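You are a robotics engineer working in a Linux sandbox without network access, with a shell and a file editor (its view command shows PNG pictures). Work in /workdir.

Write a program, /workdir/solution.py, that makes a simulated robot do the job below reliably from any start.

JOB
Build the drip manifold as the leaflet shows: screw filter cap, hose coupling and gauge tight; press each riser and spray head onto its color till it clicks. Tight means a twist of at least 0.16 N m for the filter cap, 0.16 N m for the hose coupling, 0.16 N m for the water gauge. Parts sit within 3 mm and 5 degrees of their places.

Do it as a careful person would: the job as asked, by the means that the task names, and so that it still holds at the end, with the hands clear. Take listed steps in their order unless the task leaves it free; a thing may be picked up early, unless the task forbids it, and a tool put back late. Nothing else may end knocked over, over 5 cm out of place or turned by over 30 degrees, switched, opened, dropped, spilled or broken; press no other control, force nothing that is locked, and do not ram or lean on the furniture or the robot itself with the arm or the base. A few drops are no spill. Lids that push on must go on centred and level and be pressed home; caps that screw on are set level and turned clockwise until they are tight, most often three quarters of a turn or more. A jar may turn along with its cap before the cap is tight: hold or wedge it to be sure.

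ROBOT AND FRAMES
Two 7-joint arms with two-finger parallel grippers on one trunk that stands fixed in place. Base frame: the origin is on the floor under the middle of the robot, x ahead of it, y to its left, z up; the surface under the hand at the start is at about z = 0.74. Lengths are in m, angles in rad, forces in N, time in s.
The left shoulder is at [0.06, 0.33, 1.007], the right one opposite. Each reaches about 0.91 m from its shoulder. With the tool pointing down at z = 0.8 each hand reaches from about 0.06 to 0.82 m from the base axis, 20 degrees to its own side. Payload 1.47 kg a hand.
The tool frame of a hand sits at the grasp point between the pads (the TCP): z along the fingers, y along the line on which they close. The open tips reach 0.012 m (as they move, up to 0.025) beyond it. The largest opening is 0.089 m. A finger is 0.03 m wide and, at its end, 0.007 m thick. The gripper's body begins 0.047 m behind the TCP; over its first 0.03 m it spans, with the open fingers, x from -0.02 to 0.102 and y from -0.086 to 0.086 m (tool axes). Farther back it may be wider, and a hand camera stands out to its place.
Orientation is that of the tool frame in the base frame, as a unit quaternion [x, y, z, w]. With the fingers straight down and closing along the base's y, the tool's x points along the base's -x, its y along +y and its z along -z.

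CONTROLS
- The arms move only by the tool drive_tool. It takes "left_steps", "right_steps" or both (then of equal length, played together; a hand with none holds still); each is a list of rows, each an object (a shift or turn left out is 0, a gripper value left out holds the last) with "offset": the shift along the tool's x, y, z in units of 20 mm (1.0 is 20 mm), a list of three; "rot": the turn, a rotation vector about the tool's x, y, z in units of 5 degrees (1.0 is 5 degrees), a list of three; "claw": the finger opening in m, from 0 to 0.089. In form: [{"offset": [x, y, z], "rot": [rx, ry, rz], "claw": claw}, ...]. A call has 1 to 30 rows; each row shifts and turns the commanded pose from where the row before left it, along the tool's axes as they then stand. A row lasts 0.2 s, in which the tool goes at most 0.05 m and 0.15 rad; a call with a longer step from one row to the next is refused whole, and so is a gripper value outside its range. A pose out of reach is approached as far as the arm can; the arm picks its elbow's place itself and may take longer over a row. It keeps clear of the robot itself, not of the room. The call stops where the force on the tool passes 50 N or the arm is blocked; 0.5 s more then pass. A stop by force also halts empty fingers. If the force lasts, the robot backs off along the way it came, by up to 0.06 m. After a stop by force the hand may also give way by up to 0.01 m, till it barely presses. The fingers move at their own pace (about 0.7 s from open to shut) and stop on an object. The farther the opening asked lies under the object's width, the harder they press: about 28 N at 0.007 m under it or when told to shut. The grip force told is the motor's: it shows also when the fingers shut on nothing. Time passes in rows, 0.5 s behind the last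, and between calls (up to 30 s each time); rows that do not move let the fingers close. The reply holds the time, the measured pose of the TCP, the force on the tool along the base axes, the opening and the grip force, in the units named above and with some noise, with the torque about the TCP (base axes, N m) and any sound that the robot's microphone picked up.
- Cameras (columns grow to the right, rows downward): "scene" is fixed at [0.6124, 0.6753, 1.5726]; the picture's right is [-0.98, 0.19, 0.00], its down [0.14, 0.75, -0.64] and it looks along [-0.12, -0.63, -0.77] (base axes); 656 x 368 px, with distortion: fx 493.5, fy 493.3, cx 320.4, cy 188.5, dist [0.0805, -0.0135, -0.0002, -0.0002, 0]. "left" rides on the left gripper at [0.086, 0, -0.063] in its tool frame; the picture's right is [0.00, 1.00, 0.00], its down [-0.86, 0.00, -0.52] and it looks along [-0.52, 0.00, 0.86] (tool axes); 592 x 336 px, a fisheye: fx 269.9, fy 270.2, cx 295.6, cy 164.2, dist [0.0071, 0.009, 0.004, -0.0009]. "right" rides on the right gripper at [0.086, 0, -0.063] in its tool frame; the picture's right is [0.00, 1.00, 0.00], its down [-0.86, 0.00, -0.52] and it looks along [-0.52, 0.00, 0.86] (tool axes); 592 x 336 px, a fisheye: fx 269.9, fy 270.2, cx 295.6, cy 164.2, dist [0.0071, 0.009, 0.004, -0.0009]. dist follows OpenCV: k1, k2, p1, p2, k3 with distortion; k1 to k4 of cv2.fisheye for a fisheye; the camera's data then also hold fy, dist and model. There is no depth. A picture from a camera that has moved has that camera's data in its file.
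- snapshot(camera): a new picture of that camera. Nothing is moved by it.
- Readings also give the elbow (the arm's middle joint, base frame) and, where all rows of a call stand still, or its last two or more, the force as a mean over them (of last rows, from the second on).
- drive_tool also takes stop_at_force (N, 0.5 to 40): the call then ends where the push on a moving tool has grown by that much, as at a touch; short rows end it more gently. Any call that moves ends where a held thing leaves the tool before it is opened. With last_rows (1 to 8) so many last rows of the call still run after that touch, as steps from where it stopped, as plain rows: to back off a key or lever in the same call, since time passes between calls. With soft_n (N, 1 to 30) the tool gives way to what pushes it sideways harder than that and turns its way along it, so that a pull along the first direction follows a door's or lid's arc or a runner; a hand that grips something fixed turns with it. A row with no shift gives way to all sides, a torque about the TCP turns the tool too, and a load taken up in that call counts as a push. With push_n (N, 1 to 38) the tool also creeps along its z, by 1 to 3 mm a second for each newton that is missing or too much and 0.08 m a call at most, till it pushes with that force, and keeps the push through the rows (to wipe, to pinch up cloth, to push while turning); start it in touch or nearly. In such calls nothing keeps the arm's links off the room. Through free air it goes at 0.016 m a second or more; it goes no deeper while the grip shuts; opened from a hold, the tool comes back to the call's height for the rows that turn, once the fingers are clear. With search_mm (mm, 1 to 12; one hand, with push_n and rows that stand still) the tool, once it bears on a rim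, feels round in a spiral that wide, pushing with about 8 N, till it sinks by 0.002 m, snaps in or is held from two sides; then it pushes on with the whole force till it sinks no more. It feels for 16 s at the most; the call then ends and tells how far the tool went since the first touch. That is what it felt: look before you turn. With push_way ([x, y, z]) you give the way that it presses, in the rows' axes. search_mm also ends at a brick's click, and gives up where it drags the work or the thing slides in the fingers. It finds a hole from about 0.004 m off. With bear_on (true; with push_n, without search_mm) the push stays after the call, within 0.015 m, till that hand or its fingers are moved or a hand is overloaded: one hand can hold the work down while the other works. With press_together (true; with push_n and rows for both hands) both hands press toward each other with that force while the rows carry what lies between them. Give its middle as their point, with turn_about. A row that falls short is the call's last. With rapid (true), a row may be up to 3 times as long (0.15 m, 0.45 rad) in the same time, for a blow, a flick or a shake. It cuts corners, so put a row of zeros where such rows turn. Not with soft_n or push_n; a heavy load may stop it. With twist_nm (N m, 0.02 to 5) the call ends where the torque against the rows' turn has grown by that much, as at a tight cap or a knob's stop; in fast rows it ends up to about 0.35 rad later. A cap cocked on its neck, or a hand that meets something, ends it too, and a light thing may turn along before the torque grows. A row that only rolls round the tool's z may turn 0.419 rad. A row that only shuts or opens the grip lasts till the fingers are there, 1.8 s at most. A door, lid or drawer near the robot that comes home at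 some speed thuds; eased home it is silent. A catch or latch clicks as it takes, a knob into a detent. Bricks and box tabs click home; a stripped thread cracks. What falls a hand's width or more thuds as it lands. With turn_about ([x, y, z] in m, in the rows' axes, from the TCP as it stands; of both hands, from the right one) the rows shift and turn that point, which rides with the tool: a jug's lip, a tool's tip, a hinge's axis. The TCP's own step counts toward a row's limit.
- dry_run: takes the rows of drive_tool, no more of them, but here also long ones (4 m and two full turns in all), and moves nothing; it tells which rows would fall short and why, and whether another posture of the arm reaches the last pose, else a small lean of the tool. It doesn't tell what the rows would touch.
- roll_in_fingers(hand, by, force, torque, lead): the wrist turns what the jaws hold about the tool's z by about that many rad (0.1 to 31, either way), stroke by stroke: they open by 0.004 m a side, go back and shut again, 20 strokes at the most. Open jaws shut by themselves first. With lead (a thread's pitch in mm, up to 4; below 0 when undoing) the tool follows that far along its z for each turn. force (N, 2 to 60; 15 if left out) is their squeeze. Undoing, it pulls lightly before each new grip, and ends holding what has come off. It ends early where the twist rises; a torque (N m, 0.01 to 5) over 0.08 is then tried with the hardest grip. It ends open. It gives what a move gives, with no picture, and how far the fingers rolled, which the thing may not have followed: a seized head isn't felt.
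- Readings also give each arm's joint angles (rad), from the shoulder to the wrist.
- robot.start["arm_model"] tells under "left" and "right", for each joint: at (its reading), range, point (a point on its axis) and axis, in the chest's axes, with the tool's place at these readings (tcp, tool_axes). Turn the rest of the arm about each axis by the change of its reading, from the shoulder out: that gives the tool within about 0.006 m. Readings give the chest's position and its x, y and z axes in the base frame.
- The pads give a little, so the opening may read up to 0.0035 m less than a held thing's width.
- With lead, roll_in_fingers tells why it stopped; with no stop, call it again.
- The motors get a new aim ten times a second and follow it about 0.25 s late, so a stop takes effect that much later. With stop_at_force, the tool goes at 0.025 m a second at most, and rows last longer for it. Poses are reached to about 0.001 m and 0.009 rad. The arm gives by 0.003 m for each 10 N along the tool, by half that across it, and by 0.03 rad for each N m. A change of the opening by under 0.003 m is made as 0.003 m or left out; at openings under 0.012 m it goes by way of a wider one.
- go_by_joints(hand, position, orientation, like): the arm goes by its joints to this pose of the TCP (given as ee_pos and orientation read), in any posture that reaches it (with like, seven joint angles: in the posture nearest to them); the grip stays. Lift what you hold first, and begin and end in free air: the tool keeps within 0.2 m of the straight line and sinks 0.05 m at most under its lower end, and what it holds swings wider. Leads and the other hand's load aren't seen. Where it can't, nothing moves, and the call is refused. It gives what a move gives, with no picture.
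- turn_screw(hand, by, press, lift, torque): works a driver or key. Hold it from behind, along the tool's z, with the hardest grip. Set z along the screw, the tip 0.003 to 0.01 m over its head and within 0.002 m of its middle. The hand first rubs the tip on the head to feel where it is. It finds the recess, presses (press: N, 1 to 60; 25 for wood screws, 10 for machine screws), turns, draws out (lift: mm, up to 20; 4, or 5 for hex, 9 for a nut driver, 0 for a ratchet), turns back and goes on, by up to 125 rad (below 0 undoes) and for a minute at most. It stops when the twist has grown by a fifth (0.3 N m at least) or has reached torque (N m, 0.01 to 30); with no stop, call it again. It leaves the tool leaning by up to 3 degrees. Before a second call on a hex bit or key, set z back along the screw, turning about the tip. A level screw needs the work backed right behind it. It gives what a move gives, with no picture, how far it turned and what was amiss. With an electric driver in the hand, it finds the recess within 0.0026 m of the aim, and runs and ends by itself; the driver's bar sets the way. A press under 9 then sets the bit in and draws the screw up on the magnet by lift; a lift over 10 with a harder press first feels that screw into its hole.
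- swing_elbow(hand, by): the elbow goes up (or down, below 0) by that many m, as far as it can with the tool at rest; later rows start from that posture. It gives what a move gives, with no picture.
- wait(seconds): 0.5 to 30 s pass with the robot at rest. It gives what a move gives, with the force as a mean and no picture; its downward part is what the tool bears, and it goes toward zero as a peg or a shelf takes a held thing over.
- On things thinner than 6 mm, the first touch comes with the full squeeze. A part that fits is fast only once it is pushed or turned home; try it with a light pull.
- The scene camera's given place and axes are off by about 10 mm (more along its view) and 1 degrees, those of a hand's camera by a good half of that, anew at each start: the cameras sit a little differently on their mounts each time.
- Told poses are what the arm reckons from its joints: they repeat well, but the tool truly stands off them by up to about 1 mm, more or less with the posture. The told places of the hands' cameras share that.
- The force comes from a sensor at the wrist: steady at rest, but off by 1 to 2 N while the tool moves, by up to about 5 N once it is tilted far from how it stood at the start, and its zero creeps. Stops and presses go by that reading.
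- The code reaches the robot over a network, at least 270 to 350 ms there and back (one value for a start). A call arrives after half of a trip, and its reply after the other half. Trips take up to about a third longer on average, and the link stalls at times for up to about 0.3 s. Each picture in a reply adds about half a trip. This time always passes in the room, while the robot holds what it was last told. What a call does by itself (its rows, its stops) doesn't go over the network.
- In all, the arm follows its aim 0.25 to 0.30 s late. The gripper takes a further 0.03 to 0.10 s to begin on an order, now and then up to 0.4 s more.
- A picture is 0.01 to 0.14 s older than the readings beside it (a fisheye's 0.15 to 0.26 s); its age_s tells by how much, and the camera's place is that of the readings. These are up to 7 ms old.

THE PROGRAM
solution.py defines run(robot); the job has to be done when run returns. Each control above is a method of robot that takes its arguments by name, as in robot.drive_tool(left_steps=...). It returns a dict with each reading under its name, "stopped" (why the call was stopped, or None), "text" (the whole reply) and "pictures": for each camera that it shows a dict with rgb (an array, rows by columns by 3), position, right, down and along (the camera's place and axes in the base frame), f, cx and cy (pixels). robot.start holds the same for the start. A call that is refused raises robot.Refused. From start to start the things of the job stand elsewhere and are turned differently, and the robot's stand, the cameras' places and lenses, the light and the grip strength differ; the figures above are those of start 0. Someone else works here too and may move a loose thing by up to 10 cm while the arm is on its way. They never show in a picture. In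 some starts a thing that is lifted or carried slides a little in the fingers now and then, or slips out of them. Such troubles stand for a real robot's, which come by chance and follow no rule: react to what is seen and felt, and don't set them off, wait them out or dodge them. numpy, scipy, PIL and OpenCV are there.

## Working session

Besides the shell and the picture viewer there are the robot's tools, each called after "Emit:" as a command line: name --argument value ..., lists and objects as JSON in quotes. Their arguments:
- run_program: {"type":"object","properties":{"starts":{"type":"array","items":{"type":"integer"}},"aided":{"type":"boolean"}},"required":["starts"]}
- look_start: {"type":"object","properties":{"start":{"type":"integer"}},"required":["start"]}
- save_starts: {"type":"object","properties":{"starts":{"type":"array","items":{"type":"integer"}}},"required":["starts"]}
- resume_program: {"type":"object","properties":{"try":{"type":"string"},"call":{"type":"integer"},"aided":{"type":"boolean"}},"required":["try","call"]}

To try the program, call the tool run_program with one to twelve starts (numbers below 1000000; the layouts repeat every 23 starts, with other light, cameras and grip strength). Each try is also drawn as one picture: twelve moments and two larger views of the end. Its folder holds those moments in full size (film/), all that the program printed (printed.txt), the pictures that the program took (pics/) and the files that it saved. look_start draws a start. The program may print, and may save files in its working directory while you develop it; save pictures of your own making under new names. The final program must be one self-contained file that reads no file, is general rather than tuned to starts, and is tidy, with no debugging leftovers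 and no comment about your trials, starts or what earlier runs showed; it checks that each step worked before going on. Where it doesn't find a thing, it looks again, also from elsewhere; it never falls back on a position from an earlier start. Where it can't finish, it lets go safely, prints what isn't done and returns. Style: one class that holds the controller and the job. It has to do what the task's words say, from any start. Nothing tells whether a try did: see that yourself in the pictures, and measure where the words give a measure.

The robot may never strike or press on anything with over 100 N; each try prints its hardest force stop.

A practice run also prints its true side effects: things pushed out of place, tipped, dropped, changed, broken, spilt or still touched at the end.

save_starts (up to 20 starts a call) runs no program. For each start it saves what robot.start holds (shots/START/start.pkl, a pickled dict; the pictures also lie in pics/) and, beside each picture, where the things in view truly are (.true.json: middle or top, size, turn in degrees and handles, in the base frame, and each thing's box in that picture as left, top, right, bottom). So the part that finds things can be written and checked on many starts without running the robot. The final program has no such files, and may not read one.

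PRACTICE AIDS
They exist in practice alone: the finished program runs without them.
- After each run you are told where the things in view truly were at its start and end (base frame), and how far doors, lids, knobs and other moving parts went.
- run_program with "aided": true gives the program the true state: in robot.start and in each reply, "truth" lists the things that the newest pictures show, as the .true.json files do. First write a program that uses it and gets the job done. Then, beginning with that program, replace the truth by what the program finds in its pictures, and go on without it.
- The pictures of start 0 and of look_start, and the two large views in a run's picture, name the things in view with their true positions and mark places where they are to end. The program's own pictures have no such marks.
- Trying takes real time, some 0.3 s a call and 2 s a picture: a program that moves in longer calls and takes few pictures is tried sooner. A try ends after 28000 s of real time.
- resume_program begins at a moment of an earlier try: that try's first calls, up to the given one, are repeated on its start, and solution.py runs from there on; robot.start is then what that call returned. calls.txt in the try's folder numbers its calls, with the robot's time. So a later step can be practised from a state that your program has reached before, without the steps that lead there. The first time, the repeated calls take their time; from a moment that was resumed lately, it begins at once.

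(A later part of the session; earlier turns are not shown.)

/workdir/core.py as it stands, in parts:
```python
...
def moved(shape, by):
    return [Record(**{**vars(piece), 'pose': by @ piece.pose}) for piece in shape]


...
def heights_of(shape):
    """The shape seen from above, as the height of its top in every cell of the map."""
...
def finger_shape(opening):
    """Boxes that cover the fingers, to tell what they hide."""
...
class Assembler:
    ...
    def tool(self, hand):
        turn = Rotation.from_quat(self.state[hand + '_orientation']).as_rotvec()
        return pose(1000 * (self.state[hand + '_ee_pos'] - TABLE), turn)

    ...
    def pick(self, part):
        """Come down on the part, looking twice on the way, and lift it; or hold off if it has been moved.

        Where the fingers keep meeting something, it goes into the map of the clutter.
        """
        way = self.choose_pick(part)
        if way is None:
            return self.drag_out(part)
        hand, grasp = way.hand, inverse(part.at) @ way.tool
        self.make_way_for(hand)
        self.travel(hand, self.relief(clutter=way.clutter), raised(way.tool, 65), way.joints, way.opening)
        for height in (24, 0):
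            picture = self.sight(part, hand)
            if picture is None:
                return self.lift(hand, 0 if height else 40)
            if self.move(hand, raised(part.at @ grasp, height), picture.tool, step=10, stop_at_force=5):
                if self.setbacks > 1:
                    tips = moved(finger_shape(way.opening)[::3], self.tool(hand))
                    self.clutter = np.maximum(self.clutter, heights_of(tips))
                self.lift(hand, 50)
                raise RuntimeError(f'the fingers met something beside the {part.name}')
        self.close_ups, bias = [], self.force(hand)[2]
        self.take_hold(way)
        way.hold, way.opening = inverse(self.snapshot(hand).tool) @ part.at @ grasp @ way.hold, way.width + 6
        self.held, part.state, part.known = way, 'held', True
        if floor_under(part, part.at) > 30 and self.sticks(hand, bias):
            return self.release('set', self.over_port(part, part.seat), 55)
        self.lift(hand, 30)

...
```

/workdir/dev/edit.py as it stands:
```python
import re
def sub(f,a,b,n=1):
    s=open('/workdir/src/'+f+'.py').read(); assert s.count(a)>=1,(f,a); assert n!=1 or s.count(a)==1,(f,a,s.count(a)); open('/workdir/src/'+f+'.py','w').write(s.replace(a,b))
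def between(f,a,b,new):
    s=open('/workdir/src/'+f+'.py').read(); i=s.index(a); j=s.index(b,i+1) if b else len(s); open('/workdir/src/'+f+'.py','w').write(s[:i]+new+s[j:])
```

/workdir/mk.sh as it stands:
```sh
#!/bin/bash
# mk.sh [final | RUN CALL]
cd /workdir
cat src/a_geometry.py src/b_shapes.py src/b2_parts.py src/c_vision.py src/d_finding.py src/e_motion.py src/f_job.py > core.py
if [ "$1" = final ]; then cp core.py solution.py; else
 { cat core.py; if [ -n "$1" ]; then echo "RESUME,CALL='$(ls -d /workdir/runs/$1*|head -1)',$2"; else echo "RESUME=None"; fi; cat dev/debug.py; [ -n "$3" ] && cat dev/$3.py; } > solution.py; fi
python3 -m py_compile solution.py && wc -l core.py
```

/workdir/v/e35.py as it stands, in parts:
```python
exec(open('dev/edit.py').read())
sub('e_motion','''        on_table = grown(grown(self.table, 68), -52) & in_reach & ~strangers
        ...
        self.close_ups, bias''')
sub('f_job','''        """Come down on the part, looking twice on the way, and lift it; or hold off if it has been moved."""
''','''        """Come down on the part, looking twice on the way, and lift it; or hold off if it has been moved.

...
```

```bash
cd /workdir && cat src/d_finding.py
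```

```text
# ---------------------------------------------------------------- finding things on the table

SPOT = 2 * CELL
SPOTS = grid(*(corner + SPOT * np.arange(size // 2) for corner, size in zip(MAP_CORNER, MAP_SIZE)), (0,))
SPOTS = SPOTS.reshape(MAP_SIZE[0] // 2, MAP_SIZE[1] // 2, 3)


def best_of(scored):
    return max(scored, key=lambda entry: entry[0])


def read_paints(picture, in_the_way=()):
    """Note at half size how the picture fits each paint, and how far its view is free."""
    pixels = np.dstack(np.meshgrid(*(np.arange(0, size, 2) for size in picture.rgb.shape[1::-1])))
    ways = rays_through(picture, pixels[::2, ::2])
    depth = np.minimum(free_sight(picture, ways.reshape(-1, 3), in_the_way), 9000).reshape(ways.shape[:2])
    depth = cv2.resize(cv2.erode(np.float32(depth), None), pixels.shape[1::-1], interpolation=cv2.INTER_NEAREST)
    picture.depth = depth * in_view(picture, pixels)
    fits = paint_fits(picture.rgb[::2, ::2] * picture.gains)
    picture.fits = np.ascontiguousarray(np.moveaxis(np.uint8(255 * fits), -1, 0))


def sightings(picture, level, paint):
    """For the spots of a level plane: how well each shows the paint, and how well it is seen."""
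    points = np.float32(apply(inverse(picture.camera), SPOTS + level * Z))
    pixels, distance = np.float32(project(picture, points) / 2), length(points)
    seen = cv2.remap(picture.depth, pixels, None, cv2.INTER_NEAREST) > distance
    fit = cv2.remap(picture.fits[PAINT_NUMBER[paint]], pixels, None, cv2.INTER_LINEAR) / 255
    return fit * seen, seen * np.minimum(300 / distance, 1) ** 2


def votes(pictures, level, paint):
    """How well the pictures agree that the paint lies at each spot of a level plane."""
    total, weight = 0, 0.2
    for picture in pictures:
        fit, seen = sightings(picture, level, paint)
        total, weight = total + fit * seen, weight + seen
    return total / weight


def blurred(values, by):
    return cv2.GaussianBlur(np.float32(values), None, by / SPOT)


def best_match(marks, yaws):
    """The pose on the table at which marks, each a map and a place on the thing, add up highest."""
    found = []
    for turned in about(Z, yaws):
        match = sum(np.roll(values, np.rint(-turned[:2, :2] @ place / SPOT).astype(int), (0, 1))
                    for values, place in marks)
        found.append((match.max(), pose(SPOTS.reshape(-1, 3)[match.argmax()]) @ turned))
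    return best_of(found)[1]


def rough_manifold(pictures):
    """The manifold by its coloured tags and rings."""
    marks = [(blurred(votes(pictures, level, colour), 5), (x, y))
             for colour, x in SOCKETS.items() for level, y in ((18, -32), (60, 0))]
    board = blurred(votes(pictures, 18, 'board'), 5) / 4
    marks += [(board, place) for place in grid((-160, -50, 60, 160), (32,))]
    return best_match(marks, np.arange(0, 360, 3))


def calibrate(pictures, manifold):
    """The score and pose of the manifold, fitted together with the way each camera sits on its hand."""
    def placed(numbers):
        return manifold @ pose(numbers[..., :3], numbers[..., 3:4] * Z)

    def mount(numbers, hand):
        own = numbers[..., 4 + 6 * HANDS.index(hand):]
        return pose(own[..., :3], own[..., 3:6])

    numbers, score = align(
        MANIFOLD, pictures, lambda n, picture: inverse(picture.camera @ mount(n, picture.hand)) @ placed(n),
        [8, 8, 0.1, 0.04] + 2 * [3, 3, 4, 0.008, 0.008, 0.008], (9, 5, 3, 2, 2))
    return score, placed(numbers), {hand: mount(numbers, hand) for hand in HANDS}


def leaflets(pictures, manifold):
    """The shapes of the sheets of paper that lean back behind the line of the manifold, a little askew to it.

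    A sheet's lower edge tells its width best, where all of it is seen.
    """
    bare = sum(fit * (seen > 0.2) for fit, seen in (sightings(p, 0, 'wood') for p in pictures)) > 0.8
    behind = np.abs(apply(inverse(manifold), SPOTS)[..., 1] - 95) < 50
    paper = behind & (blurred(votes(pictures, 0, 'white'), 6) > np.where(bare, 0.64, 0.25))
    paper = cv2.morphologyEx(np.uint8(paper), cv2.MORPH_OPEN, np.ones((3, 3))) > 0
    count, labels = cv2.connectedComponents(cv2.dilate(np.uint8(paper), np.ones((23, 23))))
    shape, headings = [], manifold @ about(Z, np.linspace(-8, 8, 33))
    for sheet in (paper & (labels == k) for k in range(1, count)):
        depths = apply(inverse(headings), SPOTS[sheet])[..., 1]
        heading = headings[(depths.mean(1) - np.percentile(depths, 0.5, axis=1)).argmin()]
        spots = apply(inverse(heading), SPOTS)
        front = np.percentile(spots[sheet, 1], 0.5) - SPOT
        edge = spots[sheet & (spots[..., 1] < front + 24), 0]
        left, right = np.percentile(edge if np.ptp(edge) > 408 else spots[sheet, 0], (0, 100)) + (-SPOT, SPOT)
        before = (left < spots[..., 0]) & (spots[..., 0] < right) & (np.abs(spots[..., 1] - front + 60) < 60)
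        if sheet.sum() * SPOT ** 2 > 3000 and bare[before].mean() > 0.15:
            at = heading @ pose(front * Y)
            shape += [box((left, 0, 0), (right, 3, 300), at=at @ about(X, -27)),
                      box((left, 135, 0), (right, 200, 268), at=at)]
    return shape


def refit(shape, at, pictures, in_the_way, turn=0.03):
    """The score and pose of a shape that stands on the table near this pose."""
    def placed(numbers):
        return at @ pose(numbers[..., :3], numbers[..., 3:] * Z)

    numbers, score = align(shape, pictures, lambda n, picture: inverse(picture.camera) @ placed(n),
                           (4, 4, 0.03, turn), (8, 4, 2, 2), in_the_way)
    return score, placed(numbers)


def blocks(pictures, parts, in_the_way):
    """The shapes of the gauge's block, a pale square with a hole, and of the one that holds the risers."""
    pale = votes(pictures, 17, 'pale wood')
    marks = [(pale, place[::way]) for place in grid((-18, -8, 8, 18), (-18, 18)) for way in (1, -1)]
    marks += [(-pale, place[::way]) for place in grid((-12, 12), (-33, 33)) for way in (1, -1)]
    square = best_match(marks + [(-4 * pale, (0, 0))], np.arange(0, 90, 10))
    near = nearest_views(pictures, place_of(square) + 20 * Z, in_the_way)
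    shape = moved([GAUGE_BLOCK], best_of(refit([GAUGE_BLOCK], square @ about(Z, yaw), near, in_the_way, 0.2)
                                         for yaw in (0, 30, 60))[1])
    feet = [place_of(part.at) * (1, 1, 0) for part in parts
            if part.at is not None and 'riser' in part.name and part.at[2, 2] > 0.9]
    if len(feet) > 1:
        apart, one, other = best_of((length(other - one), one, other) for one in feet for other in feet)
        row = pose(one, np.arctan2(*(other - one)[1::-1]) * Z)
        shape.append(box((-24, -24, 0), (apart + 24, 24, RISER_BLOCK_TOP), at=row))
    return shape


def grown(mask, by):
    """The mask of spots with a border of this width added, or taken off if it is below 0."""
    disc = cv2.getStructuringElement(cv2.MORPH_ELLIPSE, (2 * int(abs(by) / SPOT) + 1,) * 2)
    return (cv2.dilate if by > 0 else cv2.erode)(np.uint8(mask), disc) > 0


def table_and_clutter(pictures, known):
    """Where the table is, and a height map of the things on it that are not known.

    Things with shiny sides mirror the wood; they are told by their bright tops, except near the table's edge, where
    the room shows behind.
    """
    bare = cv2.medianBlur(np.uint8(votes(pictures, 0, 'wood') > 0.3), 3)
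    _, labels, figures, _ = cv2.connectedComponentsWithStats(1 - bare)
    small = (figures[:, cv2.CC_STAT_AREA] * SPOT ** 2 < 30000)[labels] & (bare == 0)
    explained = grown(heights_of(known)[::2, ::2] > 0, 20)
    _, labels, figures, _ = cv2.connectedComponentsWithStats(np.uint8(grown((bare > 0) | small | explained, -16)))
    table = grown(labels == 1 + figures[1:, cv2.CC_STAT_AREA].argmax(), 24) & ((bare > 0) | small)
    bright = votes(pictures, 52, 'white') > 0.5
    shiny = grown(grown(grown(bright & grown(table, -40) & ~explained, 8), -20), 16)
    return table, np.kron(np.int16(55) * (small & ~explained | shiny), np.ones((2, 2), np.int16))


def free_places(table, maps, room, near):
    """Some places on the table, close to a point, that have this much room round them."""
    free = cv2.distanceTransform(np.uint8(table & (maps[0][::2, ::2] == 0)), cv2.DIST_L2, 5) * SPOT
    cost = np.where(free > 0.6 * room, length(SPOTS - near) + 15 * np.maximum(room - free, 0), np.inf)
    places = []
    while len(places) < 7 and np.isfinite(cost.min()):
        places.append(SPOTS.reshape(-1, 3)[cost.argmin()])
        cost[length(SPOTS - places[-1]) < 60] = np.inf
    return np.reshape(places, (-1, 3))


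def room_to_roll(table, fixtures):
    """For each spot, how far a part may roll before it is off the table or under a leaflet."""
    safe = grown(grown(table, 68), -68) & (heights_of(fixtures)[::2, ::2] < 20)
    return SPOT * cv2.distanceTransform(np.uint8(safe), cv2.DIST_L2, 5)


def fall_risk(room, places):
    """How likely a part that falls from each place is lost: the higher it falls from, the farther it rolls."""
    rows, columns = cells_of(places)
    return np.exp(-room[rows // 2, columns // 2] / (30 + 0.45 * places[..., 2]))


def low_way(room, maps, solid, begin, end):
    """The shifts that take the solid, with a part in it, from the part's place toward another at the least risk.

    The way ends where the rest is best done in a straight flight.
    """
    shifts = 12 * grid(np.arange(-45, 46), np.arange(-45, 46), (0,)).reshape(91, 91, 3)
    near, wide = (np.array([intrusion(maps, row[:, None] + solid, margin) for row in shifts]) for margin in (6, 16))
    flights = np.linspace(shifts, end - begin, 20)
    under = np.clip(np.rint(flights / 12).astype(int) + 45, 0, 90)
    flights[..., 2] = level = np.maximum(wide[under[..., 0], under[..., 1]].max(0), end[2] - begin[2])
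    shifts[..., 2] = np.where(near > 0, near + 14, 0)
    toll = (0.03 + fall_risk(room, begin + shifts)) * np.where(wide > shifts[..., 2], 3, 1)
    rest = (0.2 + fall_risk(room, begin + flights).mean(0)) * (length(flights[-1] - flights[0]) + 1.5 * level + 100)
    numbers, onward = np.arange(toll.size).reshape(toll.shape), np.full(toll.shape, -1)
    for step in np.tile(grid((-1, 0, 1), (-1, 0, 1)).astype(int), (60, 1)):
        beside = np.roll(numbers, step, (0, 1))
        cost = rest.flat[beside] + (toll + toll.flat[beside]) / 2 * length(shifts.reshape(-1, 3)[beside] - shifts)
        rest, onward = np.minimum(cost, rest), np.where(cost < rest, beside, onward)
    way = [numbers[45, 45]]
    while onward.flat[way[-1]] >= 0:
        way.append(onward.flat[way[-1]])
    way = shifts.reshape(-1, 3)[way]
    way[:, 2] = np.max([np.pad(way[:, 2], 1)[k:k + len(way)] for k in range(3)], 0)
    return way


def sees(picture, place, in_the_way):
    point = apply(inverse(picture.camera), place[None])
    return (in_view(picture, project(picture, point), 12)
            & (free_sight(picture, unit(point), in_the_way) > length(point)))[0]


def nearest_views(pictures, place, in_the_way):
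    """The three pictures that show the place from closest by, and if they can, well within their borders."""
    def remoteness(picture):
        point = apply(inverse(picture.camera), place[None])[0]
        return length(point) * (1 if in_view(picture, project(picture, point), 35) else 2)

    return sorted((picture for picture in pictures if sees(picture, place, in_the_way)), key=remoteness)[:3]


def settle(part, at, pictures, in_the_way, reaches=(5, 3, 2), spread=4.0):
    """Shift and turn the part on the table till it matches the pictures; its score and pose."""
    middle = apply(at, part.spot * Z[None])[0]
    close = any(length(place_of(picture.camera) - middle) < 200 for picture in pictures)
    stands = abs(at[2, 2]) > 0.9
    piece, paint = part.lying if part.lying and not stands else (part.piece if close else part.from_afar, part.paint)

    def placed(numbers):
        return pose(middle + numbers[..., :3], numbers[..., 3:] * Z) @ pose(-middle) @ at

    numbers, score = align([piece], pictures, lambda n, picture: inverse(picture.camera) @ placed(n),
                           (spread, spread, 1e-3, 0.4), reaches, in_the_way)
    at = placed(numbers)
    score = np.sqrt(score * likeness(piece, paint, at, pictures, in_the_way))
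    if part.shading:
        score *= 0.88 + 0.25 * shade_match(part.shading, at, pictures, in_the_way)
    stands_oddly = stands and abs(part.rests[0][2, 2]) < 0.9
    return score * (0.88 if stands_oddly else 1), at


def spins_of(rest, step=45):
    """The rest turned all ways round that look different."""
    return about(Z, np.arange(0, 360, step if abs(rest[2, 2]) < 0.9 else 360)) @ rest


def right_way_up(part, at, pictures, in_the_way):
    """The pose or its reverse: a standing spray head has the same outline either way up, but its hole is dark."""
    if not part.shading or abs(at[2, 2]) < 0.99:
        return at
    return max((at, end_for_end(part, at)),
               key=lambda way: shade_match(part.shading, way, pictures, in_the_way) + 0.08 * way[2, 2])


def best_rest(part, score, at, pictures, in_the_way):
    """The given score and pose, unless the part matches better another way round in the same place."""
    if len(part.rests) > 2:
        under = pose(middle_of(part, at) * (1, 1, 0) + floor_under(part, at) * Z)
        other = best_of(settle(part, turned, pictures, in_the_way, (6, 3, 2))
                        for rest in part.rests for turned in under @ spins_of(rest))
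        if other[0] > score + 0.02:
            score, at = other
    return score, right_way_up(part, at, pictures, in_the_way)


def confirm(part, at, picture, in_the_way):
    """The best score and pose of the part near this pose."""
    return best_rest(part, *settle(part, at, [picture], in_the_way, (10, 5, 3, 2)), [picture], in_the_way)


def search(part, pictures, in_the_way, allowed, floor=0):
    """The best score and pose of the part on this floor, among the allowed spots where its paint shows.

    A standing riser also shows by its tip. It stands a little higher in a hole of its block than anywhere else.
    """
    found, ways = [], list(zip(raised(part.rests, floor), part.marks))
    off_block = (heights_of(in_the_way)[::2, ::2] != RISER_BLOCK_TOP) & part.known
    if 'riser' in part.name:
        ways.append((raised(part.rests[0], floor), (part.paint, part.top - 3, 5)))
    if part.known and not floor:
        ways += [(rest, part.marks[0]) for rest in part.propped]
    for rest, (paint, mark, radius) in ways:
        across, _, level = apply(rest, mark * Z[None])[0]
        shown = votes(pictures, level, paint)
        peaks = (blurred(shown, 0.5 * radius) - 0.8 * blurred(shown, 1.5 * radius)) * allowed
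        tops = np.flatnonzero((peaks == cv2.dilate(peaks, np.ones((7, 7)))) & (peaks > max(0.08, 0.4 * peaks.max())))
        for top in sorted(tops, key=lambda k: -peaks.flat[k])[:5]:
            spot = SPOTS.reshape(-1, 3)[top]
            near = nearest_views(pictures, spot + level * Z, in_the_way)
            sag = (floor_under(part, rest) - floor) * (rest[2, 2] > 0.99 and off_block.flat[top])
            guesses = pose(spot - sag * Z) @ spins_of(pose(-across * X) @ rest)
            tries = [settle(part, at, [picture], in_the_way, (8, 5, 3))
                     for at in guesses for picture in near[:1 if len(guesses) > 1 else 3]]
            for score, at in sorted(tries, key=lambda entry: -entry[0])[:3]:
                if score > 0.2:
                    score, at = settle(part, at, near, in_the_way, (3, 2, 2))
                    found.append((score * (1 if part.known or paint == part.paint else 0.6), at, near))
    found = [entry for entry in found if allowed[tuple(k // 2 for k in cells_of(middle_of(part, entry[1])))]]
    score, at, near = best_of([(0.0, None, []), *found])
    return best_rest(part, score, at, near, in_the_way) if near else (score, at)


def on_port(part, port, pictures, in_the_way):
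    """The best score and pose of the part if it has stayed on its port, where a spray head may have tipped."""
    near = nearest_views(pictures, place_of(port) + (part.rim + 15) * Z, in_the_way)
    poses = [raised(port, part.seat), raised(port, part.home)]
    if 'head' in part.name:
        yaws, tilts = grid(np.arange(0, 360, 45), (28, 46)).T
        poses += list(raised(port, part.rim) @ about(Z, yaws) @ about(Y, tilts))
    return best_of([(0.0, None), *(settle(part, at, near, in_the_way, (4, 2, 2), 1.0) for at in poses if near)])


def refit_hold(part, hold, picture, ways):
    """The score and hold of the part between the fingers, which may have turned a little and gone about these ways."""
    middle = apply(hold, np.mean(part.span) * Z[None])[0]

    def held(numbers):
        return pose(middle + numbers[..., 1:] @ ways, numbers[..., :1] * Y) @ pose(-middle) @ hold

    numbers, score = align([part.piece], [picture], lambda n, _: inverse(picture.camera) @ picture.tool @ held(n),
                           (0.015, 1, 1, 1), (8, 4, 2, 2))
    hold = held(numbers)
    return np.sqrt(score * likeness(part.piece, part.paint, picture.tool @ hold, [picture])), hold
```

```bash
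cd /workdir && cat > v/e36.py <<'EOF'
exec(open('dev/edit.py').read())
sub('f_job','''                if self.setbacks > 1:
                    tips = moved(finger_shape(way.opening)[::3], self.tool(hand))
                    self.clutter = np.maximum(self.clutter, heights_of(tips))
''','')
sub('f_job','''        """Come down on the part, looking twice on the way, and lift it; or hold off if it has been moved.

        Where the fingers keep meeting something, it goes into the map of the clutter.
        """
''','''        """Come down on the part, looking twice on the way, and lift it; or hold off if it has been moved."""
''')
EOF
python3 v/e36.py && ./mk.sh final && cp solution.py v/final_v5.py && awk 'length>120' solution.py | wc -l && python3 -m pyflakes solution.py; cp core.py v/core_5e.py
```

```text
1995 core.py
0
python3.13: No module named pyflakes
```

Emit:
run_program --starts '[278,279,280,281,282,283,284,285,286,287,288,289]'

```text
start 278: the program ran to its end; ended at 1021 s after 554 calls; force stops 0; side effects: none; picture: runs/067_start278/film.png
truly, at the start (base frame, m): drip manifold middle [0.57, 0.119, 0.78], turned -95.0 degrees; filter screen middle [0.601, 0.495, 0.763], turned -84.0 degrees; filter cap middle [0.687, 0.388, 0.754], turned 37.0 degrees; hose coupling middle [0.451, 0.292, 0.753], turned 112.0 degrees; water gauge middle [0.478, 0.381, 0.759], turned 178.0 degrees; red riser middle [0.444, 0.109, 0.748], turned -115.0 degrees; red spray head middle [0.48, 0.026, 0.748], turned -53.0 degrees; yellow riser middle [0.59, -0.117, 0.787], turned -91.0 degrees; yellow spray head middle [0.432, 0.035, 0.748], turned 160.0 degrees; green riser middle [0.428, -0.115, 0.795], turned -91.0 degrees; green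 spray head middle [0.386, -0.173, 0.748], turned 55.0 degrees; blue riser middle [0.536, -0.116, 0.802], turned -91.0 degrees; blue spray head middle [0.387, 0.191, 0.748], turned 26.0 degrees; gauge block middle [0.455, 0.22, 0.748], turned -90.0 degrees; riser block middle [0.509, -0.116, 0.749], turned -91.0 degrees; manifold leaflet middle [0.749, 0.115, 0.873], turned -90.0 degrees
truly, at the end (base frame, m): drip manifold middle [0.569, 0.119, 0.78], turned -95.0 degrees; filter cap middle [0.577, 0.203, 0.824], turned 6.0 degrees; hose coupling middle [0.583, 0.268, 0.822], turned 98.0 degrees; water gauge middle [0.57, 0.134, 0.813], turned 103.0 degrees; red riser middle [0.565, 0.079, 0.823], turned 144.0 degrees; red spray head middle [0.565, 0.079, 0.858], turned 144.0 degrees; yellow riser middle [0.562, 0.042, 0.831], turned -82.0 degrees; yellow spray head middle [0.562, 0.042, 0.873], turned 175.0 degrees; green riser middle [0.558, 0.005, 0.838], turned -52.0 degrees; green spray head middle [0.558, 0.005, 0.888], turned -159.0 degrees; blue riser middle [0.555, -0.032, 0.846], turned -70.0 degrees; blue spray head middle [0.555, -0.032, 0.903], turned -138.0 degrees; thumb nut middle [0.51, 0.583, 0.747], turned -90.0 degrees; motor capacitor middle [0.595, 0.56, 0.766], turned -90.0 degrees; gauge block middle [0.455, 0.22, 0.748], turned -90.0 degrees
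The manifold is built.

start 279: the program ran to its end; ended at 1234 s after 635 calls; force stops 0; side effects: none; picture: runs/067_start279/film.png
truly, at the start (base frame, m): drip manifold middle [0.599, -0.044, 0.78], turned -90.0 degrees; filter screen middle [0.561, 0.215, 0.763], turned 60.0 degrees; filter cap middle [0.666, 0.287, 0.754], turned 108.0 degrees; hose coupling middle [0.504, 0.292, 0.753], turned 138.0 degrees; water gauge middle [0.41, 0.149, 0.759], turned -114.0 degrees; red riser middle [0.448, -0.336, 0.748], turned -151.0 degrees; red spray head middle [0.43, 0.088, 0.748], turned -85.0 degrees; yellow riser middle [0.681, -0.292, 0.787], turned -80.0 degrees; yellow spray head middle [0.487, -0.134, 0.748], turned 54.0 degrees; green riser middle [0.521, -0.32, 0.795], turned -80.0 degrees; green spray head middle [0.768, -0.365, 0.748], turned -19.0 degrees; blue riser middle [0.628, -0.301, 0.802], turned -80.0 degrees; blue spray head middle [0.481, 0.011, 0.748], turned -137.0 degrees; riser block middle [0.601, -0.306, 0.749], turned -80.0 degrees; gauge block middle [0.505, 0.07, 0.748], turned -90.0 degrees; thumb nut middle [0.49, 0.413, 0.747], turned -90.0 degrees
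truly, at the end (base frame, m): drip manifold middle [0.597, -0.043, 0.78], turned -90.0 degrees; filter cap middle [0.597, 0.042, 0.824], turned 84.0 degrees; hose coupling middle [0.596, 0.107, 0.822], turned 82.0 degrees; water gauge middle [0.597, -0.028, 0.813], turned -174.0 degrees; red riser middle [0.598, -0.083, 0.823], turned 147.0 degrees; red spray head middle [0.597, -0.083, 0.858], turned 165.0 degrees; yellow riser middle [0.598, -0.12, 0.831], turned -5.0 degrees; yellow spray head middle [0.598, -0.12, 0.873], turned -164.0 degrees; green riser middle [0.598, -0.157, 0.838], turned -22.0 degrees; green spray head middle [0.598, -0.157, 0.888], turned -147.0 degrees; blue riser middle [0.598, -0.194, 0.846], turned -50.0 degrees; blue spray head middle [0.598, -0.194, 0.903], turned -89.0 degrees; end cap middle [0.47, 0.5, 0.747], turned -90.0 degrees; thumb nut middle [0.49, 0.413, 0.747], turned -90.0 degrees; chain sprocket middle [0.548, 0.515, 0.749], turned -90.0 degrees; thumb nut middle [0.56, 0.433, 0.747], turned -90.0 degrees
Setback: the blue spray head slipped from the fingers.
The manifold is built.

start 280: the program ran to its end; ended at 1108 s after 592 calls; force stops 0; side effects: none; picture: runs/067_start280/film.png
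truly, at the start (base frame, m): drip manifold middle [0.679, -0.089, 0.78], turned -89.0 degrees; filter screen middle [0.527, 0.16, 0.763], turned 108.0 degrees; filter cap middle [0.593, 0.163, 0.754], turned 1.0 degrees; hose coupling middle [0.576, -0.168, 0.753], turned -101.0 degrees; water gauge middle [0.552, -0.095, 0.759], turned -32.0 degrees; red riser middle [0.518, -0.203, 0.748], turned 151.0 degrees; red spray head middle [0.588, -0.266, 0.748], turned 108.0 degrees; yellow riser middle [0.692, -0.339, 0.787], turned -87.0 degrees; yellow spray head middle [0.604, 0.219, 0.748], turned -120.0 degrees; green riser middle [0.53, -0.347, 0.795], turned -87.0 degrees; green spray head middle [0.733, -0.416, 0.748], turned -15.0 degrees; blue riser middle [0.638, -0.342, 0.802], turned -87.0 degrees; blue spray head middle [0.677, 0.146, 0.748], turned -33.0 degrees; riser block middle [0.611, -0.343, 0.749], turned -87.0 degrees; gauge block middle [0.555, 0.02, 0.748], turned -90.0 degrees; thumb nut middle [0.54, 0.363, 0.747], turned -90.0 degrees
truly, at the end (base frame, m): drip manifold middle [0.677, -0.089, 0.78], turned -89.0 degrees; filter cap middle [0.676, -0.004, 0.824], turned 52.0 degrees; hose coupling middle [0.675, 0.061, 0.822], turned 172.0 degrees; water gauge middle [0.677, -0.074, 0.813], turned -19.0 degrees; red riser middle [0.678, -0.129, 0.823], turned 164.0 degrees; red spray head middle [0.678, -0.129, 0.859], turned 151.0 degrees; yellow riser middle [0.678, -0.166, 0.831], turned -27.0 degrees; yellow spray head middle [0.678, -0.166, 0.873], turned 165.0 degrees; green riser middle [0.679, -0.203, 0.838], turned -28.0 degrees; green spray head middle [0.679, -0.203, 0.888], turned -180.0 degrees; blue riser middle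 [0.679, -0.24, 0.846], turned -88.0 degrees; blue spray head middle [0.679, -0.24, 0.903], turned -179.0 degrees
The manifold is built.

start 281: the program ran to its end; ended at 1059 s after 566 calls; force stops 0; side effects: none; picture: runs/067_start281/film.png
truly, at the start (base frame, m): drip manifold middle [0.639, 0.129, 0.78], turned -91.0 degrees; filter screen middle [0.535, 0.14, 0.763], turned 92.0 degrees; filter cap middle [0.479, 0.374, 0.754], turned -48.0 degrees; hose coupling middle [0.478, 0.301, 0.753], turned 69.0 degrees; water gauge middle [0.673, 0.365, 0.759], turned 167.0 degrees; red riser middle [0.751, -0.191, 0.748], turned -106.0 degrees; red spray head middle [0.529, 0.041, 0.748], turned 67.0 degrees; yellow riser middle [0.651, -0.147, 0.787], turned -90.0 degrees; yellow spray head middle [0.527, -0.071, 0.748], turned 26.0 degrees; green riser middle [0.489, -0.147, 0.795], turned -90.0 degrees; green spray head middle [0.463, 0.098, 0.748], turned -8.0 degrees; blue riser middle [0.597, -0.147, 0.802], turned -90.0 degrees; blue spray head middle [0.717, -0.144, 0.748], turned -96.0 degrees; gauge block middle [0.505, 0.22, 0.748], turned -90.0 degrees; manifold leaflet middle [0.799, 0.115, 0.873], turned -90.0 degrees
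truly, at the end (base frame, m): drip manifold middle [0.637, 0.128, 0.78], turned -91.0 degrees; filter cap middle [0.638, 0.213, 0.824], turned -37.0 degrees; hose coupling middle [0.639, 0.278, 0.822], turned 107.0 degrees; water gauge middle [0.637, 0.143, 0.813], turned 172.0 degrees; red riser middle [0.637, 0.088, 0.823], turned 165.0 degrees; red spray head middle [0.637, 0.088, 0.858], turned 153.0 degrees; yellow riser middle [0.636, 0.051, 0.831], turned -91.0 degrees; yellow spray head middle [0.636, 0.051, 0.873], turned -164.0 degrees; green riser middle [0.636, 0.014, 0.838], turned -106.0 degrees; green spray head middle [0.636, 0.014, 0.888], turned -164.0 degrees; blue riser middle [0.636, -0.023, 0.846], turned -89.0 degrees; blue spray head middle [0.636, -0.023, 0.903], turned -75.0 degrees; thumb nut middle [0.49, 0.563, 0.747], turned -90.0 degrees; end cap middle [0.47, 0.65, 0.747], turned -90.0 degrees; thumb nut middle [0.56, 0.583, 0.747], turned -90.0 degrees
The manifold is built.

start 282: the program ran to its end; ended at 1071 s after 588 calls; force stops 0; side effects: none; picture: runs/067_start282/film.png
truly, at the start (base frame, m): drip manifold middle [0.632, -0.035, 0.78], turned -90.0 degrees; filter screen middle [0.581, 0.256, 0.763], turned -107.0 degrees; filter cap middle [0.759, 0.28, 0.754], turned -127.0 degrees; hose coupling middle [0.419, 0.03, 0.753], turned -23.0 degrees; water gauge middle [0.525, 0.065, 0.759], turned -76.0 degrees; red riser middle [0.48, -0.206, 0.748], turned 166.0 degrees; red spray head middle [0.472, -0.021, 0.748], turned -146.0 degrees; yellow riser middle [0.647, -0.314, 0.787], turned -92.0 degrees; yellow spray head middle [0.438, -0.221, 0.748], turned 91.0 degrees;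 green riser middle [0.485, -0.309, 0.795], turned -92.0 degrees; green spray head middle [0.522, -0.125, 0.748], turned -39.0 degrees; blue riser middle [0.593, -0.312, 0.802], turned -92.0 degrees; blue spray head middle [0.749, -0.349, 0.748], turned 154.0 degrees; riser block middle [0.566, -0.311, 0.749], turned -92.0 degrees; gauge block middle [0.49, 0.052, 0.748], turned -62.0 degrees
truly, at the end (base frame, m): drip manifold middle [0.633, -0.032, 0.78], turned -89.0 degrees; filter cap middle [0.631, 0.053, 0.824], turned -128.0 degrees; hose coupling middle [0.629, 0.118, 0.822], turned 163.0 degrees; water gauge middle [0.632, -0.017, 0.813], turned -17.0 degrees; red riser middle [0.634, -0.072, 0.823], turned -175.0 degrees; red spray head middle [0.634, -0.072, 0.859], turned 151.0 degrees; yellow spray head middle [0.635, -0.109, 0.873], turned -163.0 degrees; green riser middle [0.635, -0.146, 0.838], turned -61.0 degrees; green spray head middle [0.635, -0.146, 0.888], turned -178.0 degrees; blue riser middle [0.636, -0.183, 0.846], turned -90.0 degrees; blue spray head middle [0.636, -0.183, 0.903], turned -88.0 degrees
Setback: the filter screen is not where it was.
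The manifold is built.

start 283: the program ran to its end; ended at 1109 s after 595 calls; force stops 0; side effects: none; picture: runs/067_start283/film.png
truly, at the start (base frame, m): drip manifold middle [0.632, -0.085, 0.78], turned -90.0 degrees; filter screen middle [0.533, 0.187, 0.763], turned 167.0 degrees; filter cap middle [0.436, -0.076, 0.754], turned -110.0 degrees; hose coupling middle [0.469, 0.145, 0.753], turned -40.0 degrees; water gauge middle [0.496, 0.262, 0.759], turned -163.0 degrees; red riser middle [0.542, -0.311, 0.748], turned -86.0 degrees; red spray head middle [0.67, 0.155, 0.748], turned -35.0 degrees; yellow riser middle [0.619, -0.367, 0.787], turned -84.0 degrees; yellow spray head middle [0.503, -0.11, 0.748], turned 75.0 degrees; green riser middle [0.458, -0.382, 0.795], turned -84.0 degrees; green spray head middle [0.682, -0.349, 0.748], turned -121.0 degrees; blue riser middle [0.566, -0.372, 0.802], turned -84.0 degrees; blue spray head middle [0.789, -0.332, 0.748], turned 67.0 degrees; gauge block middle [0.505, 0.02, 0.748], turned -90.0 degrees; thumb nut middle [0.49, 0.363, 0.747], turned -90.0 degrees; thumb nut middle [0.56, 0.383, 0.747], turned -90.0 degrees
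truly, at the end (base frame, m): drip manifold middle [0.633, -0.082, 0.78], turned -90.0 degrees; filter cap middle [0.633, 0.003, 0.824], turned -143.0 degrees; hose coupling middle [0.633, 0.068, 0.822], turned 120.0 degrees; water gauge middle [0.633, -0.067, 0.813], turned 125.0 degrees; red riser middle [0.633, -0.122, 0.823], turned -152.0 degrees; red spray head middle [0.633, -0.122, 0.858], turned 150.0 degrees; yellow riser middle [0.633, -0.159, 0.831], turned -38.0 degrees; yellow spray head middle [0.633, -0.159, 0.873], turned -165.0 degrees; green riser middle [0.633, -0.196, 0.838], turned -99.0 degrees; green spray head middle [0.633, -0.196, 0.888], turned 165.0 degrees; blue riser middle [0.633, -0.233, 0.846], turned -71.0 degrees; blue spray head middle [0.633, -0.233, 0.903], turned -104.0 degrees; end cap middle [0.47, 0.45, 0.747], turned -90.0 degrees; thumb nut middle [0.49, 0.363, 0.747], turned -90.0 degrees; shaft bridge middle [0.475, 0.645, 0.745], turned -90.0 degrees; chain sprocket middle [0.548, 0.465, 0.749], turned -90.0 degrees
The manifold is built.

start 284: the program ran to its end; ended at 1054 s after 573 calls; force stops 1, the hardest at 50 N; side effects: none; picture: runs/067_start284/film.png
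truly, at the start (base frame, m): drip manifold middle [0.621, 0.066, 0.78], turned -88.0 degrees; filter screen middle [0.518, -0.038, 0.763], turned -44.0 degrees; filter cap middle [0.502, 0.24, 0.754], turned -156.0 degrees; hose coupling middle [0.653, 0.324, 0.753], turned -135.0 degrees; water gauge middle [0.448, -0.119, 0.759], turned -19.0 degrees; red riser middle [0.54, 0.041, 0.748], turned 154.0 degrees; red spray head middle [0.46, 0.055, 0.748], turned 138.0 degrees; yellow riser middle [0.693, -0.293, 0.787], turned -98.0 degrees; yellow spray head middle [0.482, -0.192, 0.748], turned 116.0 degrees; green riser middle [0.533, -0.272, 0.795], turned -98.0 degrees; green spray head middle [0.532, -0.108, 0.748], turned 32.0 degrees; blue riser middle [0.64, -0.286, 0.802], turned -98.0 degrees; blue spray head middle [0.525, -0.198, 0.748], turned -151.0 degrees; gauge block middle [0.505, 0.12, 0.748], turned -90.0 degrees; thumb nut middle [0.49, 0.463, 0.747], turned -90.0 degrees; thumb nut middle [0.56, 0.483, 0.747], turned -90.0 degrees
truly, at the end (base frame, m): drip manifold middle [0.62, 0.065, 0.78], turned -88.0 degrees; filter cap middle [0.618, 0.15, 0.824], turned -171.0 degrees; hose coupling middle [0.616, 0.215, 0.822], turned 116.0 degrees; water gauge middle [0.62, 0.08, 0.813], turned 30.0 degrees; red riser middle [0.622, 0.025, 0.823], turned -134.0 degrees; red spray head middle [0.621, 0.025, 0.858], turned 155.0 degrees; yellow riser middle [0.623, -0.012, 0.831], turned -84.0 degrees; yellow spray head middle [0.623, -0.012, 0.873], turned -163.0 degrees; green riser middle [0.624, -0.049, 0.838], turned -81.0 degrees; green spray head middle [0.624, -0.049, 0.888], turned -162.0 degrees; blue riser middle [0.625, -0.086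, 0.846], turned -79.0 degrees; blue spray head middle [0.625, -0.086, 0.903], turned -73.0 degrees; thumb nut middle [0.49, 0.463, 0.747], turned -90.0 degrees; thumb nut middle [0.56, 0.483, 0.747], turned -90.0 degrees; chain sprocket middle [0.548, 0.565, 0.749], turned -90.0 degrees
Setback: the filter cap is not where it was.
The manifold is built.

start 285: the program ran to its end; ended at 1433 s after 559 calls; force stops 0; side effects: none; picture: runs/067_start285/film.png
truly, at the start (base frame, m): drip manifold middle [0.702, -0.006, 0.78], turned -92.0 degrees; filter screen middle [0.723, 0.244, 0.763], turned 81.0 degrees; filter cap middle [0.718, 0.35, 0.754], turned -179.0 degrees; hose coupling middle [0.623, 0.324, 0.753], turned -163.0 degrees; water gauge middle [0.592, 0.199, 0.759], turned -19.0 degrees; red riser middle [0.594, -0.157, 0.748], turned -102.0 degrees; red spray head middle [0.595, -0.317, 0.748], turned 70.0 degrees; yellow riser middle [0.737, -0.254, 0.787], turned -95.0 degrees; yellow spray head middle [0.59, 0.05, 0.748], turned -128.0 degrees; green riser middle [0.576, -0.239, 0.795], turned -95.0 degrees; green spray head middle [0.875, -0.268, 0.748], turned 105.0 degrees; blue riser middle [0.683, -0.249, 0.802], turned -95.0 degrees; blue spray head middle [0.536, 0.067, 0.748], turned 27.0 degrees; gauge block middle [0.605, 0.12, 0.748], turned -90.0 degrees; riser block middle [0.656, -0.247, 0.749], turned -95.0 degrees; thumb nut middle [0.59, 0.463, 0.747], turned -90.0 degrees
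truly, at the end (base frame, m): drip manifold middle [0.697, 0.003, 0.78], turned -89.0 degrees; filter cap middle [0.696, 0.088, 0.824], turned 146.0 degrees; hose coupling middle [0.697, 0.131, 0.818], turned -161.0 degrees; water gauge middle [0.592, 0.199, 0.759], turned -19.0 degrees; red riser middle [0.594, -0.157, 0.748], turned -102.0 degrees; red spray head middle [0.595, -0.317, 0.748], turned 70.0 degrees; yellow riser middle [0.737, -0.254, 0.787], turned -95.0 degrees; yellow spray head middle [0.59, 0.05, 0.748], turned -128.0 degrees; green riser middle [0.576, -0.239, 0.795], turned -95.0 degrees; green spray head middle [0.875, -0.268, 0.748], turned 105.0 degrees; blue riser middle [0.683, -0.249, 0.802], turned -95.0 degrees; blue spray head middle [0.536, 0.067, 0.748], turned 27.0 degrees; end cap middle [0.57, 0.55, 0.747], turned -90.0 degrees; thumb nut middle [0.59, 0.463, 0.747], turned -90.0 degrees
Setback: the hose coupling is not on its port.
Setback: the hose coupling is nowhere to be seen.
Setback: there is no room to grasp the hose coupling.
Setback: the hose coupling is not where it was.
Setback: the hose coupling is nowhere to be seen.
Setback: the hose coupling is nowhere to be seen.
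Setback: the hose coupling is not where it was.
Setback: the hose coupling is not where it was.
Setback: the hose coupling is not on its port.
Setback: the hose coupling is nowhere to be seen.
Setback: there is no room to grasp the hose coupling.
Setback: the hose coupling is nowhere to be seen.
Setback: the hose coupling is nowhere to be seen.
Setback: the hose coupling is nowhere to be seen.
Setback: the hose coupling is nowhere to be seen.
Setback: the hose coupling is nowhere to be seen.
Not done: hose coupling, water gauge, red riser, yellow riser, green riser, blue riser, red spray head, yellow spray head, green spray head, blue spray head.

start 286: the program ran to its end; ended at 1019 s after 554 calls; force stops 0; side effects: none; picture: runs/067_start286/film.png
truly, at the start (base frame, m): drip manifold middle [0.625, 0.081, 0.78], turned -89.0 degrees; filter screen middle [0.457, 0.107, 0.763], turned -37.0 degrees; filter cap middle [0.574, 0.454, 0.754], turned 112.0 degrees; hose coupling middle [0.472, 0.05, 0.753], turned 75.0 degrees; water gauge middle [0.651, 0.306, 0.759], turned 21.0 degrees; red riser middle [0.607, -0.207, 0.748], turned -114.0 degrees; red spray head middle [0.527, 0.103, 0.748], turned 49.0 degrees; yellow riser middle [0.651, -0.147, 0.787], turned -90.0 degrees; yellow spray head middle [0.536, -0.076, 0.748], turned -54.0 degrees; green riser middle [0.489, -0.147, 0.795], turned -90.0 degrees; green spray head middle [0.49, 0.305, 0.748], turned 48.0 degrees; blue riser middle [0.597, -0.147, 0.802], turned -90.0 degrees; blue spray head middle [0.534, -0.015, 0.748], turned 104.0 degrees; gauge block middle [0.505, 0.22, 0.748], turned -90.0 degrees; riser block middle [0.57, -0.147, 0.749], turned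 -90.0 degrees; manifold leaflet middle [0.799, 0.115, 0.873], turned -90.0 degrees
truly, at the end (base frame, m): drip manifold middle [0.623, 0.081, 0.78], turned -88.0 degrees; filter cap middle [0.621, 0.166, 0.824], turned 67.0 degrees; hose coupling middle [0.619, 0.231, 0.822], turned 113.0 degrees; water gauge middle [0.622, 0.096, 0.813], turned 44.0 degrees; red riser middle [0.624, 0.042, 0.823], turned -178.0 degrees; red spray head middle [0.624, 0.042, 0.858], turned -178.0 degrees; yellow riser middle [0.625, 0.005, 0.831], turned -16.0 degrees; yellow spray head middle [0.625, 0.005, 0.873], turned -163.0 degrees; green riser middle [0.626, -0.032, 0.838], turned -123.0 degrees; green spray head middle [0.626, -0.032, 0.888], turned -164.0 degrees; blue riser middle [0.627, -0.069, 0.846], turned -95.0 degrees; blue spray head middle [0.627, -0.069, 0.903], turned -148.0 degrees
Setback: the filter screen is not where it was.
Setback: the filter screen is not where it was.
The manifold is built.

start 287: the program ran to its end; ended at 1400 s after 759 calls; force stops 2, the hardest at 50 N; side effects: none; picture: runs/067_start287/film.png
truly, at the start (base frame, m): drip manifold middle [0.67, -0.012, 0.78], turned -135.0 degrees; filter screen middle [0.841, 0.364, 0.763], turned -162.0 degrees; filter cap middle [0.606, 0.093, 0.754], turned 108.0 degrees; hose coupling middle [0.792, 0.216, 0.753], turned -142.0 degrees; water gauge middle [0.454, -0.045, 0.759], turned -117.0 degrees; red riser middle [0.59, -0.338, 0.748], turned -63.0 degrees; red spray head middle [0.567, -0.294, 0.748], turned -21.0 degrees; yellow riser middle [0.465, -0.199, 0.787], turned -123.0 degrees; yellow spray head middle [0.509, 0.03, 0.748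], turned -125.0 degrees; green riser middle [0.329, -0.11, 0.795], turned -123.0 degrees; green spray head middle [0.469, -0.114, 0.748], turned 169.0 degrees; blue riser middle [0.419, -0.169, 0.802], turned -123.0 degrees; blue spray head middle [0.736, 0.174, 0.748], turned -170.0 degrees; riser block middle [0.397, -0.155, 0.749], turned -123.0 degrees; manifold leaflet middle [0.781, -0.137, 0.873], turned -134.0 degrees; gauge block middle [0.654, 0.152, 0.748], turned -135.0 degrees
truly, at the end (base frame, m): drip manifold middle [0.669, -0.014, 0.78], turned -135.0 degrees; filter cap middle [0.729, 0.046, 0.824], turned 145.0 degrees; hose coupling middle [0.775, 0.092, 0.822], turned -66.0 degrees; water gauge middle [0.68, -0.003, 0.813], turned -39.0 degrees; red riser middle [0.641, -0.042, 0.823], turned 121.0 degrees; red spray head middle [0.641, -0.042, 0.858], turned 103.0 degrees; yellow riser middle [0.615, -0.068, 0.831], turned -122.0 degrees; yellow spray head middle [0.615, -0.068, 0.873], turned 135.0 degrees; green riser middle [0.589, -0.094, 0.838], turned -139.0 degrees; green spray head middle [0.589, -0.094, 0.888], turned 148.0 degrees; blue riser middle [0.563, -0.12, 0.846], turned -109.0 degrees; blue spray head middle [0.562, -0.121, 0.903], turned 12.0 degrees
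Setback: the filter screen is not where it was.
Setback: the hose coupling is not on its port.
Setback: the hose coupling is not where it was.
The manifold is built.

start 288: the program ran to its end; ended at 1053 s after 598 calls; force stops 0; side effects: none; picture: runs/067_start288/film.png
truly, at the start (base frame, m): drip manifold middle [0.629, 0.031, 0.78], turned -90.0 degrees; filter screen middle [0.451, 0.311, 0.763], turned -107.0 degrees; filter cap middle [0.637, 0.377, 0.754], turned 19.0 degrees; hose coupling middle [0.538, 0.316, 0.753], turned -126.0 degrees; water gauge middle [0.414, 0.058, 0.759], turned 38.0 degrees; red riser middle [0.616, -0.256, 0.748], turned -108.0 degrees; red spray head middle [0.469, -0.277, 0.748], turned 9.0 degrees; yellow riser middle [0.651, -0.197, 0.787], turned -90.0 degrees; yellow spray head middle [0.523, 0.022, 0.748], turned -66.0 degrees; green riser middle [0.489, -0.197, 0.795], turned -90.0 degrees; green spray head middle [0.46, -0.053, 0.748], turned 56.0 degrees; blue riser middle [0.597, -0.197, 0.802], turned -90.0 degrees; blue spray head middle [0.52, 0.102, 0.748], turned 48.0 degrees; gauge block middle [0.505, 0.17, 0.748], turned -90.0 degrees; riser block middle [0.57, -0.197, 0.749], turned -90.0 degrees; thumb nut middle [0.49, 0.513, 0.747], turned -90.0 degrees
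truly, at the end (base frame, m): drip manifold middle [0.628, 0.032, 0.78], turned -90.0 degrees; filter cap middle [0.629, 0.117, 0.824], turned -15.0 degrees; hose coupling middle [0.629, 0.182, 0.822], turned 100.0 degrees; water gauge middle [0.628, 0.047, 0.813], turned 15.0 degrees; red spray head middle [0.628, -0.008, 0.858], turned 150.0 degrees; yellow riser middle [0.628, -0.045, 0.831], turned -30.0 degrees; yellow spray head middle [0.628, -0.045, 0.873], turned -180.0 degrees; green riser middle [0.628, -0.082, 0.838], turned -77.0 degrees; green spray head middle [0.628, -0.082, 0.888], turned -165.0 degrees; blue riser middle [0.628, -0.119, 0.846], turned -136.0 degrees; blue spray head middle [0.628, -0.119, 0.903], turned -165.0 degrees; thumb nut middle [0.49, 0.513, 0.747], turned -90.0 degrees; end cap middle [0.47, 0.6, 0.747], turned -90.0 degrees; thumb nut middle [0.56, 0.533, 0.747], turned -90.0 degrees; chain sprocket middle [0.548, 0.615, 0.749], turned -90.0 degrees
The manifold is built.

start 289: the program ran to its end; ended at 1369 s after 682 calls; force stops 1, the hardest at 50 N; side effects: none; picture: runs/067_start289/film.png
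truly, at the start (base frame, m): drip manifold middle [0.605, 0.001, 0.78], turned -90.0 degrees; filter screen middle [0.764, 0.319, 0.763], turned -133.0 degrees; filter cap middle [0.46, 0.218, 0.754], turned 80.0 degrees; hose coupling middle [0.612, 0.294, 0.753], turned 72.0 degrees; water gauge middle [0.637, 0.386, 0.759], turned 133.0 degrees; red riser middle [0.517, -0.145, 0.748], turned 145.0 degrees; red spray head middle [0.439, 0.036, 0.748], turned -99.0 degrees; yellow riser middle [0.623, -0.26, 0.787], turned -85.0 degrees; yellow spray head middle [0.47, -0.189, 0.748], turned 15.0 degrees; green riser middle [0.462, -0.275, 0.795], turned -85.0 degrees; green spray head middle [0.482, 0.01, 0.748], turned 5.0 degrees; blue riser middle [0.569, -0.265, 0.802], turned -85.0 degrees; blue spray head middle [0.806, -0.278, 0.748], turned -143.0 degrees; gauge block middle [0.505, 0.12, 0.748], turned -90.0 degrees; riser block middle [0.542, -0.268, 0.749], turned -85.0 degrees; thumb nut middle [0.49, 0.463, 0.747], turned -90.0 degrees
truly, at the end (base frame, m): drip manifold middle [0.605, 0.002, 0.78], turned -90.0 degrees; filter cap middle [0.605, 0.087, 0.824], turned 29.0 degrees; hose coupling middle [0.604, 0.152, 0.822], turned 142.0 degrees; water gauge middle [0.605, 0.017, 0.813], turned 25.0 degrees; red riser middle [0.605, -0.038, 0.823], turned -164.0 degrees; red spray head middle [0.605, -0.038, 0.858], turned 149.0 degrees; yellow riser middle [0.605, -0.075, 0.831], turned -86.0 degrees; yellow spray head middle [0.605, -0.075, 0.873], turned -165.0 degrees; green riser middle [0.605, -0.112, 0.838], turned -115.0 degrees; green spray head middle [0.605, -0.112, 0.888], turned 173.0 degrees; blue riser middle [0.605, -0.149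, 0.846], turned -86.0 degrees; blue spray head middle [0.659, -0.129, 0.748], turned -7.0 degrees; end cap middle [0.47, 0.55, 0.747], turned -90.0 degrees; thumb nut middle [0.49, 0.463, 0.747], turned -90.0 degrees; thumb nut middle [0.56, 0.483, 0.747], turned -90.0 degrees; chain sprocket middle [0.548, 0.565, 0.749], turned -90.0 degrees
Setback: the water gauge is not where it was.
Setback: the water gauge slipped from the fingers.
Setback: the water gauge is not where it was.
Setback: the blue spray head slipped from the fingers.
Setback: the blue spray head is not on its port.
Setback: there is no room to grasp the blue spray head.
Setback: there is no room to grasp the blue spray head.
Setback: there is no room to grasp the blue spray head.
Setback: there is no room to grasp the blue spray head.
Setback: there is no room to grasp the blue spray head.
Setback: there is no room to grasp the blue spray head.
Setback: there is no room to grasp the blue spray head.
Setback: there is no room to grasp the blue spray head.
Setback: there is no room to grasp the blue spray head.
Setback: there is no room to grasp the blue spray head.
Setback: there is no room to grasp the blue spray head.
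Setback: there is no room to grasp the blue spray head.
Setback: there is no room to grasp the blue spray head.
Setback: there is no room to grasp the blue spray head.
Not done: blue spray head.
```

```bash
cd /workdir; cat v/ep.py; cat v/timeline.py | head -40; ls runs/067_start285 runs/067_start285/pics | head -30; wc -l runs/067_start285/calls.txt
```

```text
import sys,re
run,name=sys.argv[1:3]; n=int(sys.argv[3]) if len(sys.argv)>3 else 40
L=open(f'runs/{run}/log.txt').read().split('\n'); i=[k for k,l in enumerate(L) if l.startswith('Setback: DROP '+name)][0]
last=None; out=[]; best=None
for l in L[i-3:]:
    if l.startswith('== ') and name not in l: break
    if ' snapshot ' in l:
        t=re.search(r'TRUE part (.*)',l); t=t and t[1]
        if t and t!=last: out.append(l.split()[0]+' TRUE '+t); last=t
    elif 'search '+name in l:
        s=float(l.split(name)[1].split()[0])
        if best is None or s>best[0]: best=(s,re.sub(r'array|\s+',' ',l).strip()[:110])
    elif re.search(r'Setback|^== |pick|place|confirm|stopped|Trying',l):
        if best: out.append('   '+best[1]); best=None
        out.append(re.sub(r'\s+',' ',l)[:150])
print('\n'.join(out[:n]))
import sys,glob,json,numpy as np
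run=glob.glob('/workdir/runs/'+sys.argv[1]+'*')[0]; a,b=float(sys.argv[2]),float(sys.argv[3])
calls=[l.split() for l in open(run+'/calls.txt')]
pics=sorted([f for f in glob.glob(run+'/pics/*.json') if '/000_' not in f],key=lambda f:int(f.split('/')[-1].split('_')[0]))
k=0; out=[]
for c in calls:
    s=''
    if c[3]=='snapshot':
        d=json.load(open(pics[k])); s='\n   '+c[0]+' t'+c[1]+' SNAP '+pics[k].split('/')[-1][:-5]+' '+str((1000*np.array(d['position'])-(0,0,740)).round().astype(int))+' '+str(np.round(d['along'],2))+'\n'; k+=1
    else: s=c[0]+c[3][:2]+'@'+c[1]+' '
    if a<=float(c[1])<=b: out.append(s)
print(''.join(out))
runs/067_start285:
calls.txt
film
film.png
pics
printed.txt
solution.py

runs/067_start285/pics:
000_left.json
000_left.png
000_right.json
000_right.png
000_scene.json
000_scene.png
006_left.json
006_left.png
010_left.json
010_left.png
014_left.json
014_left.png
017_left.json
017_left.png
021_left.json
021_left.png
024_left.json
024_left.png
028_left.json
028_left.png
035_right.json
559 runs/067_start285/calls.txt
```

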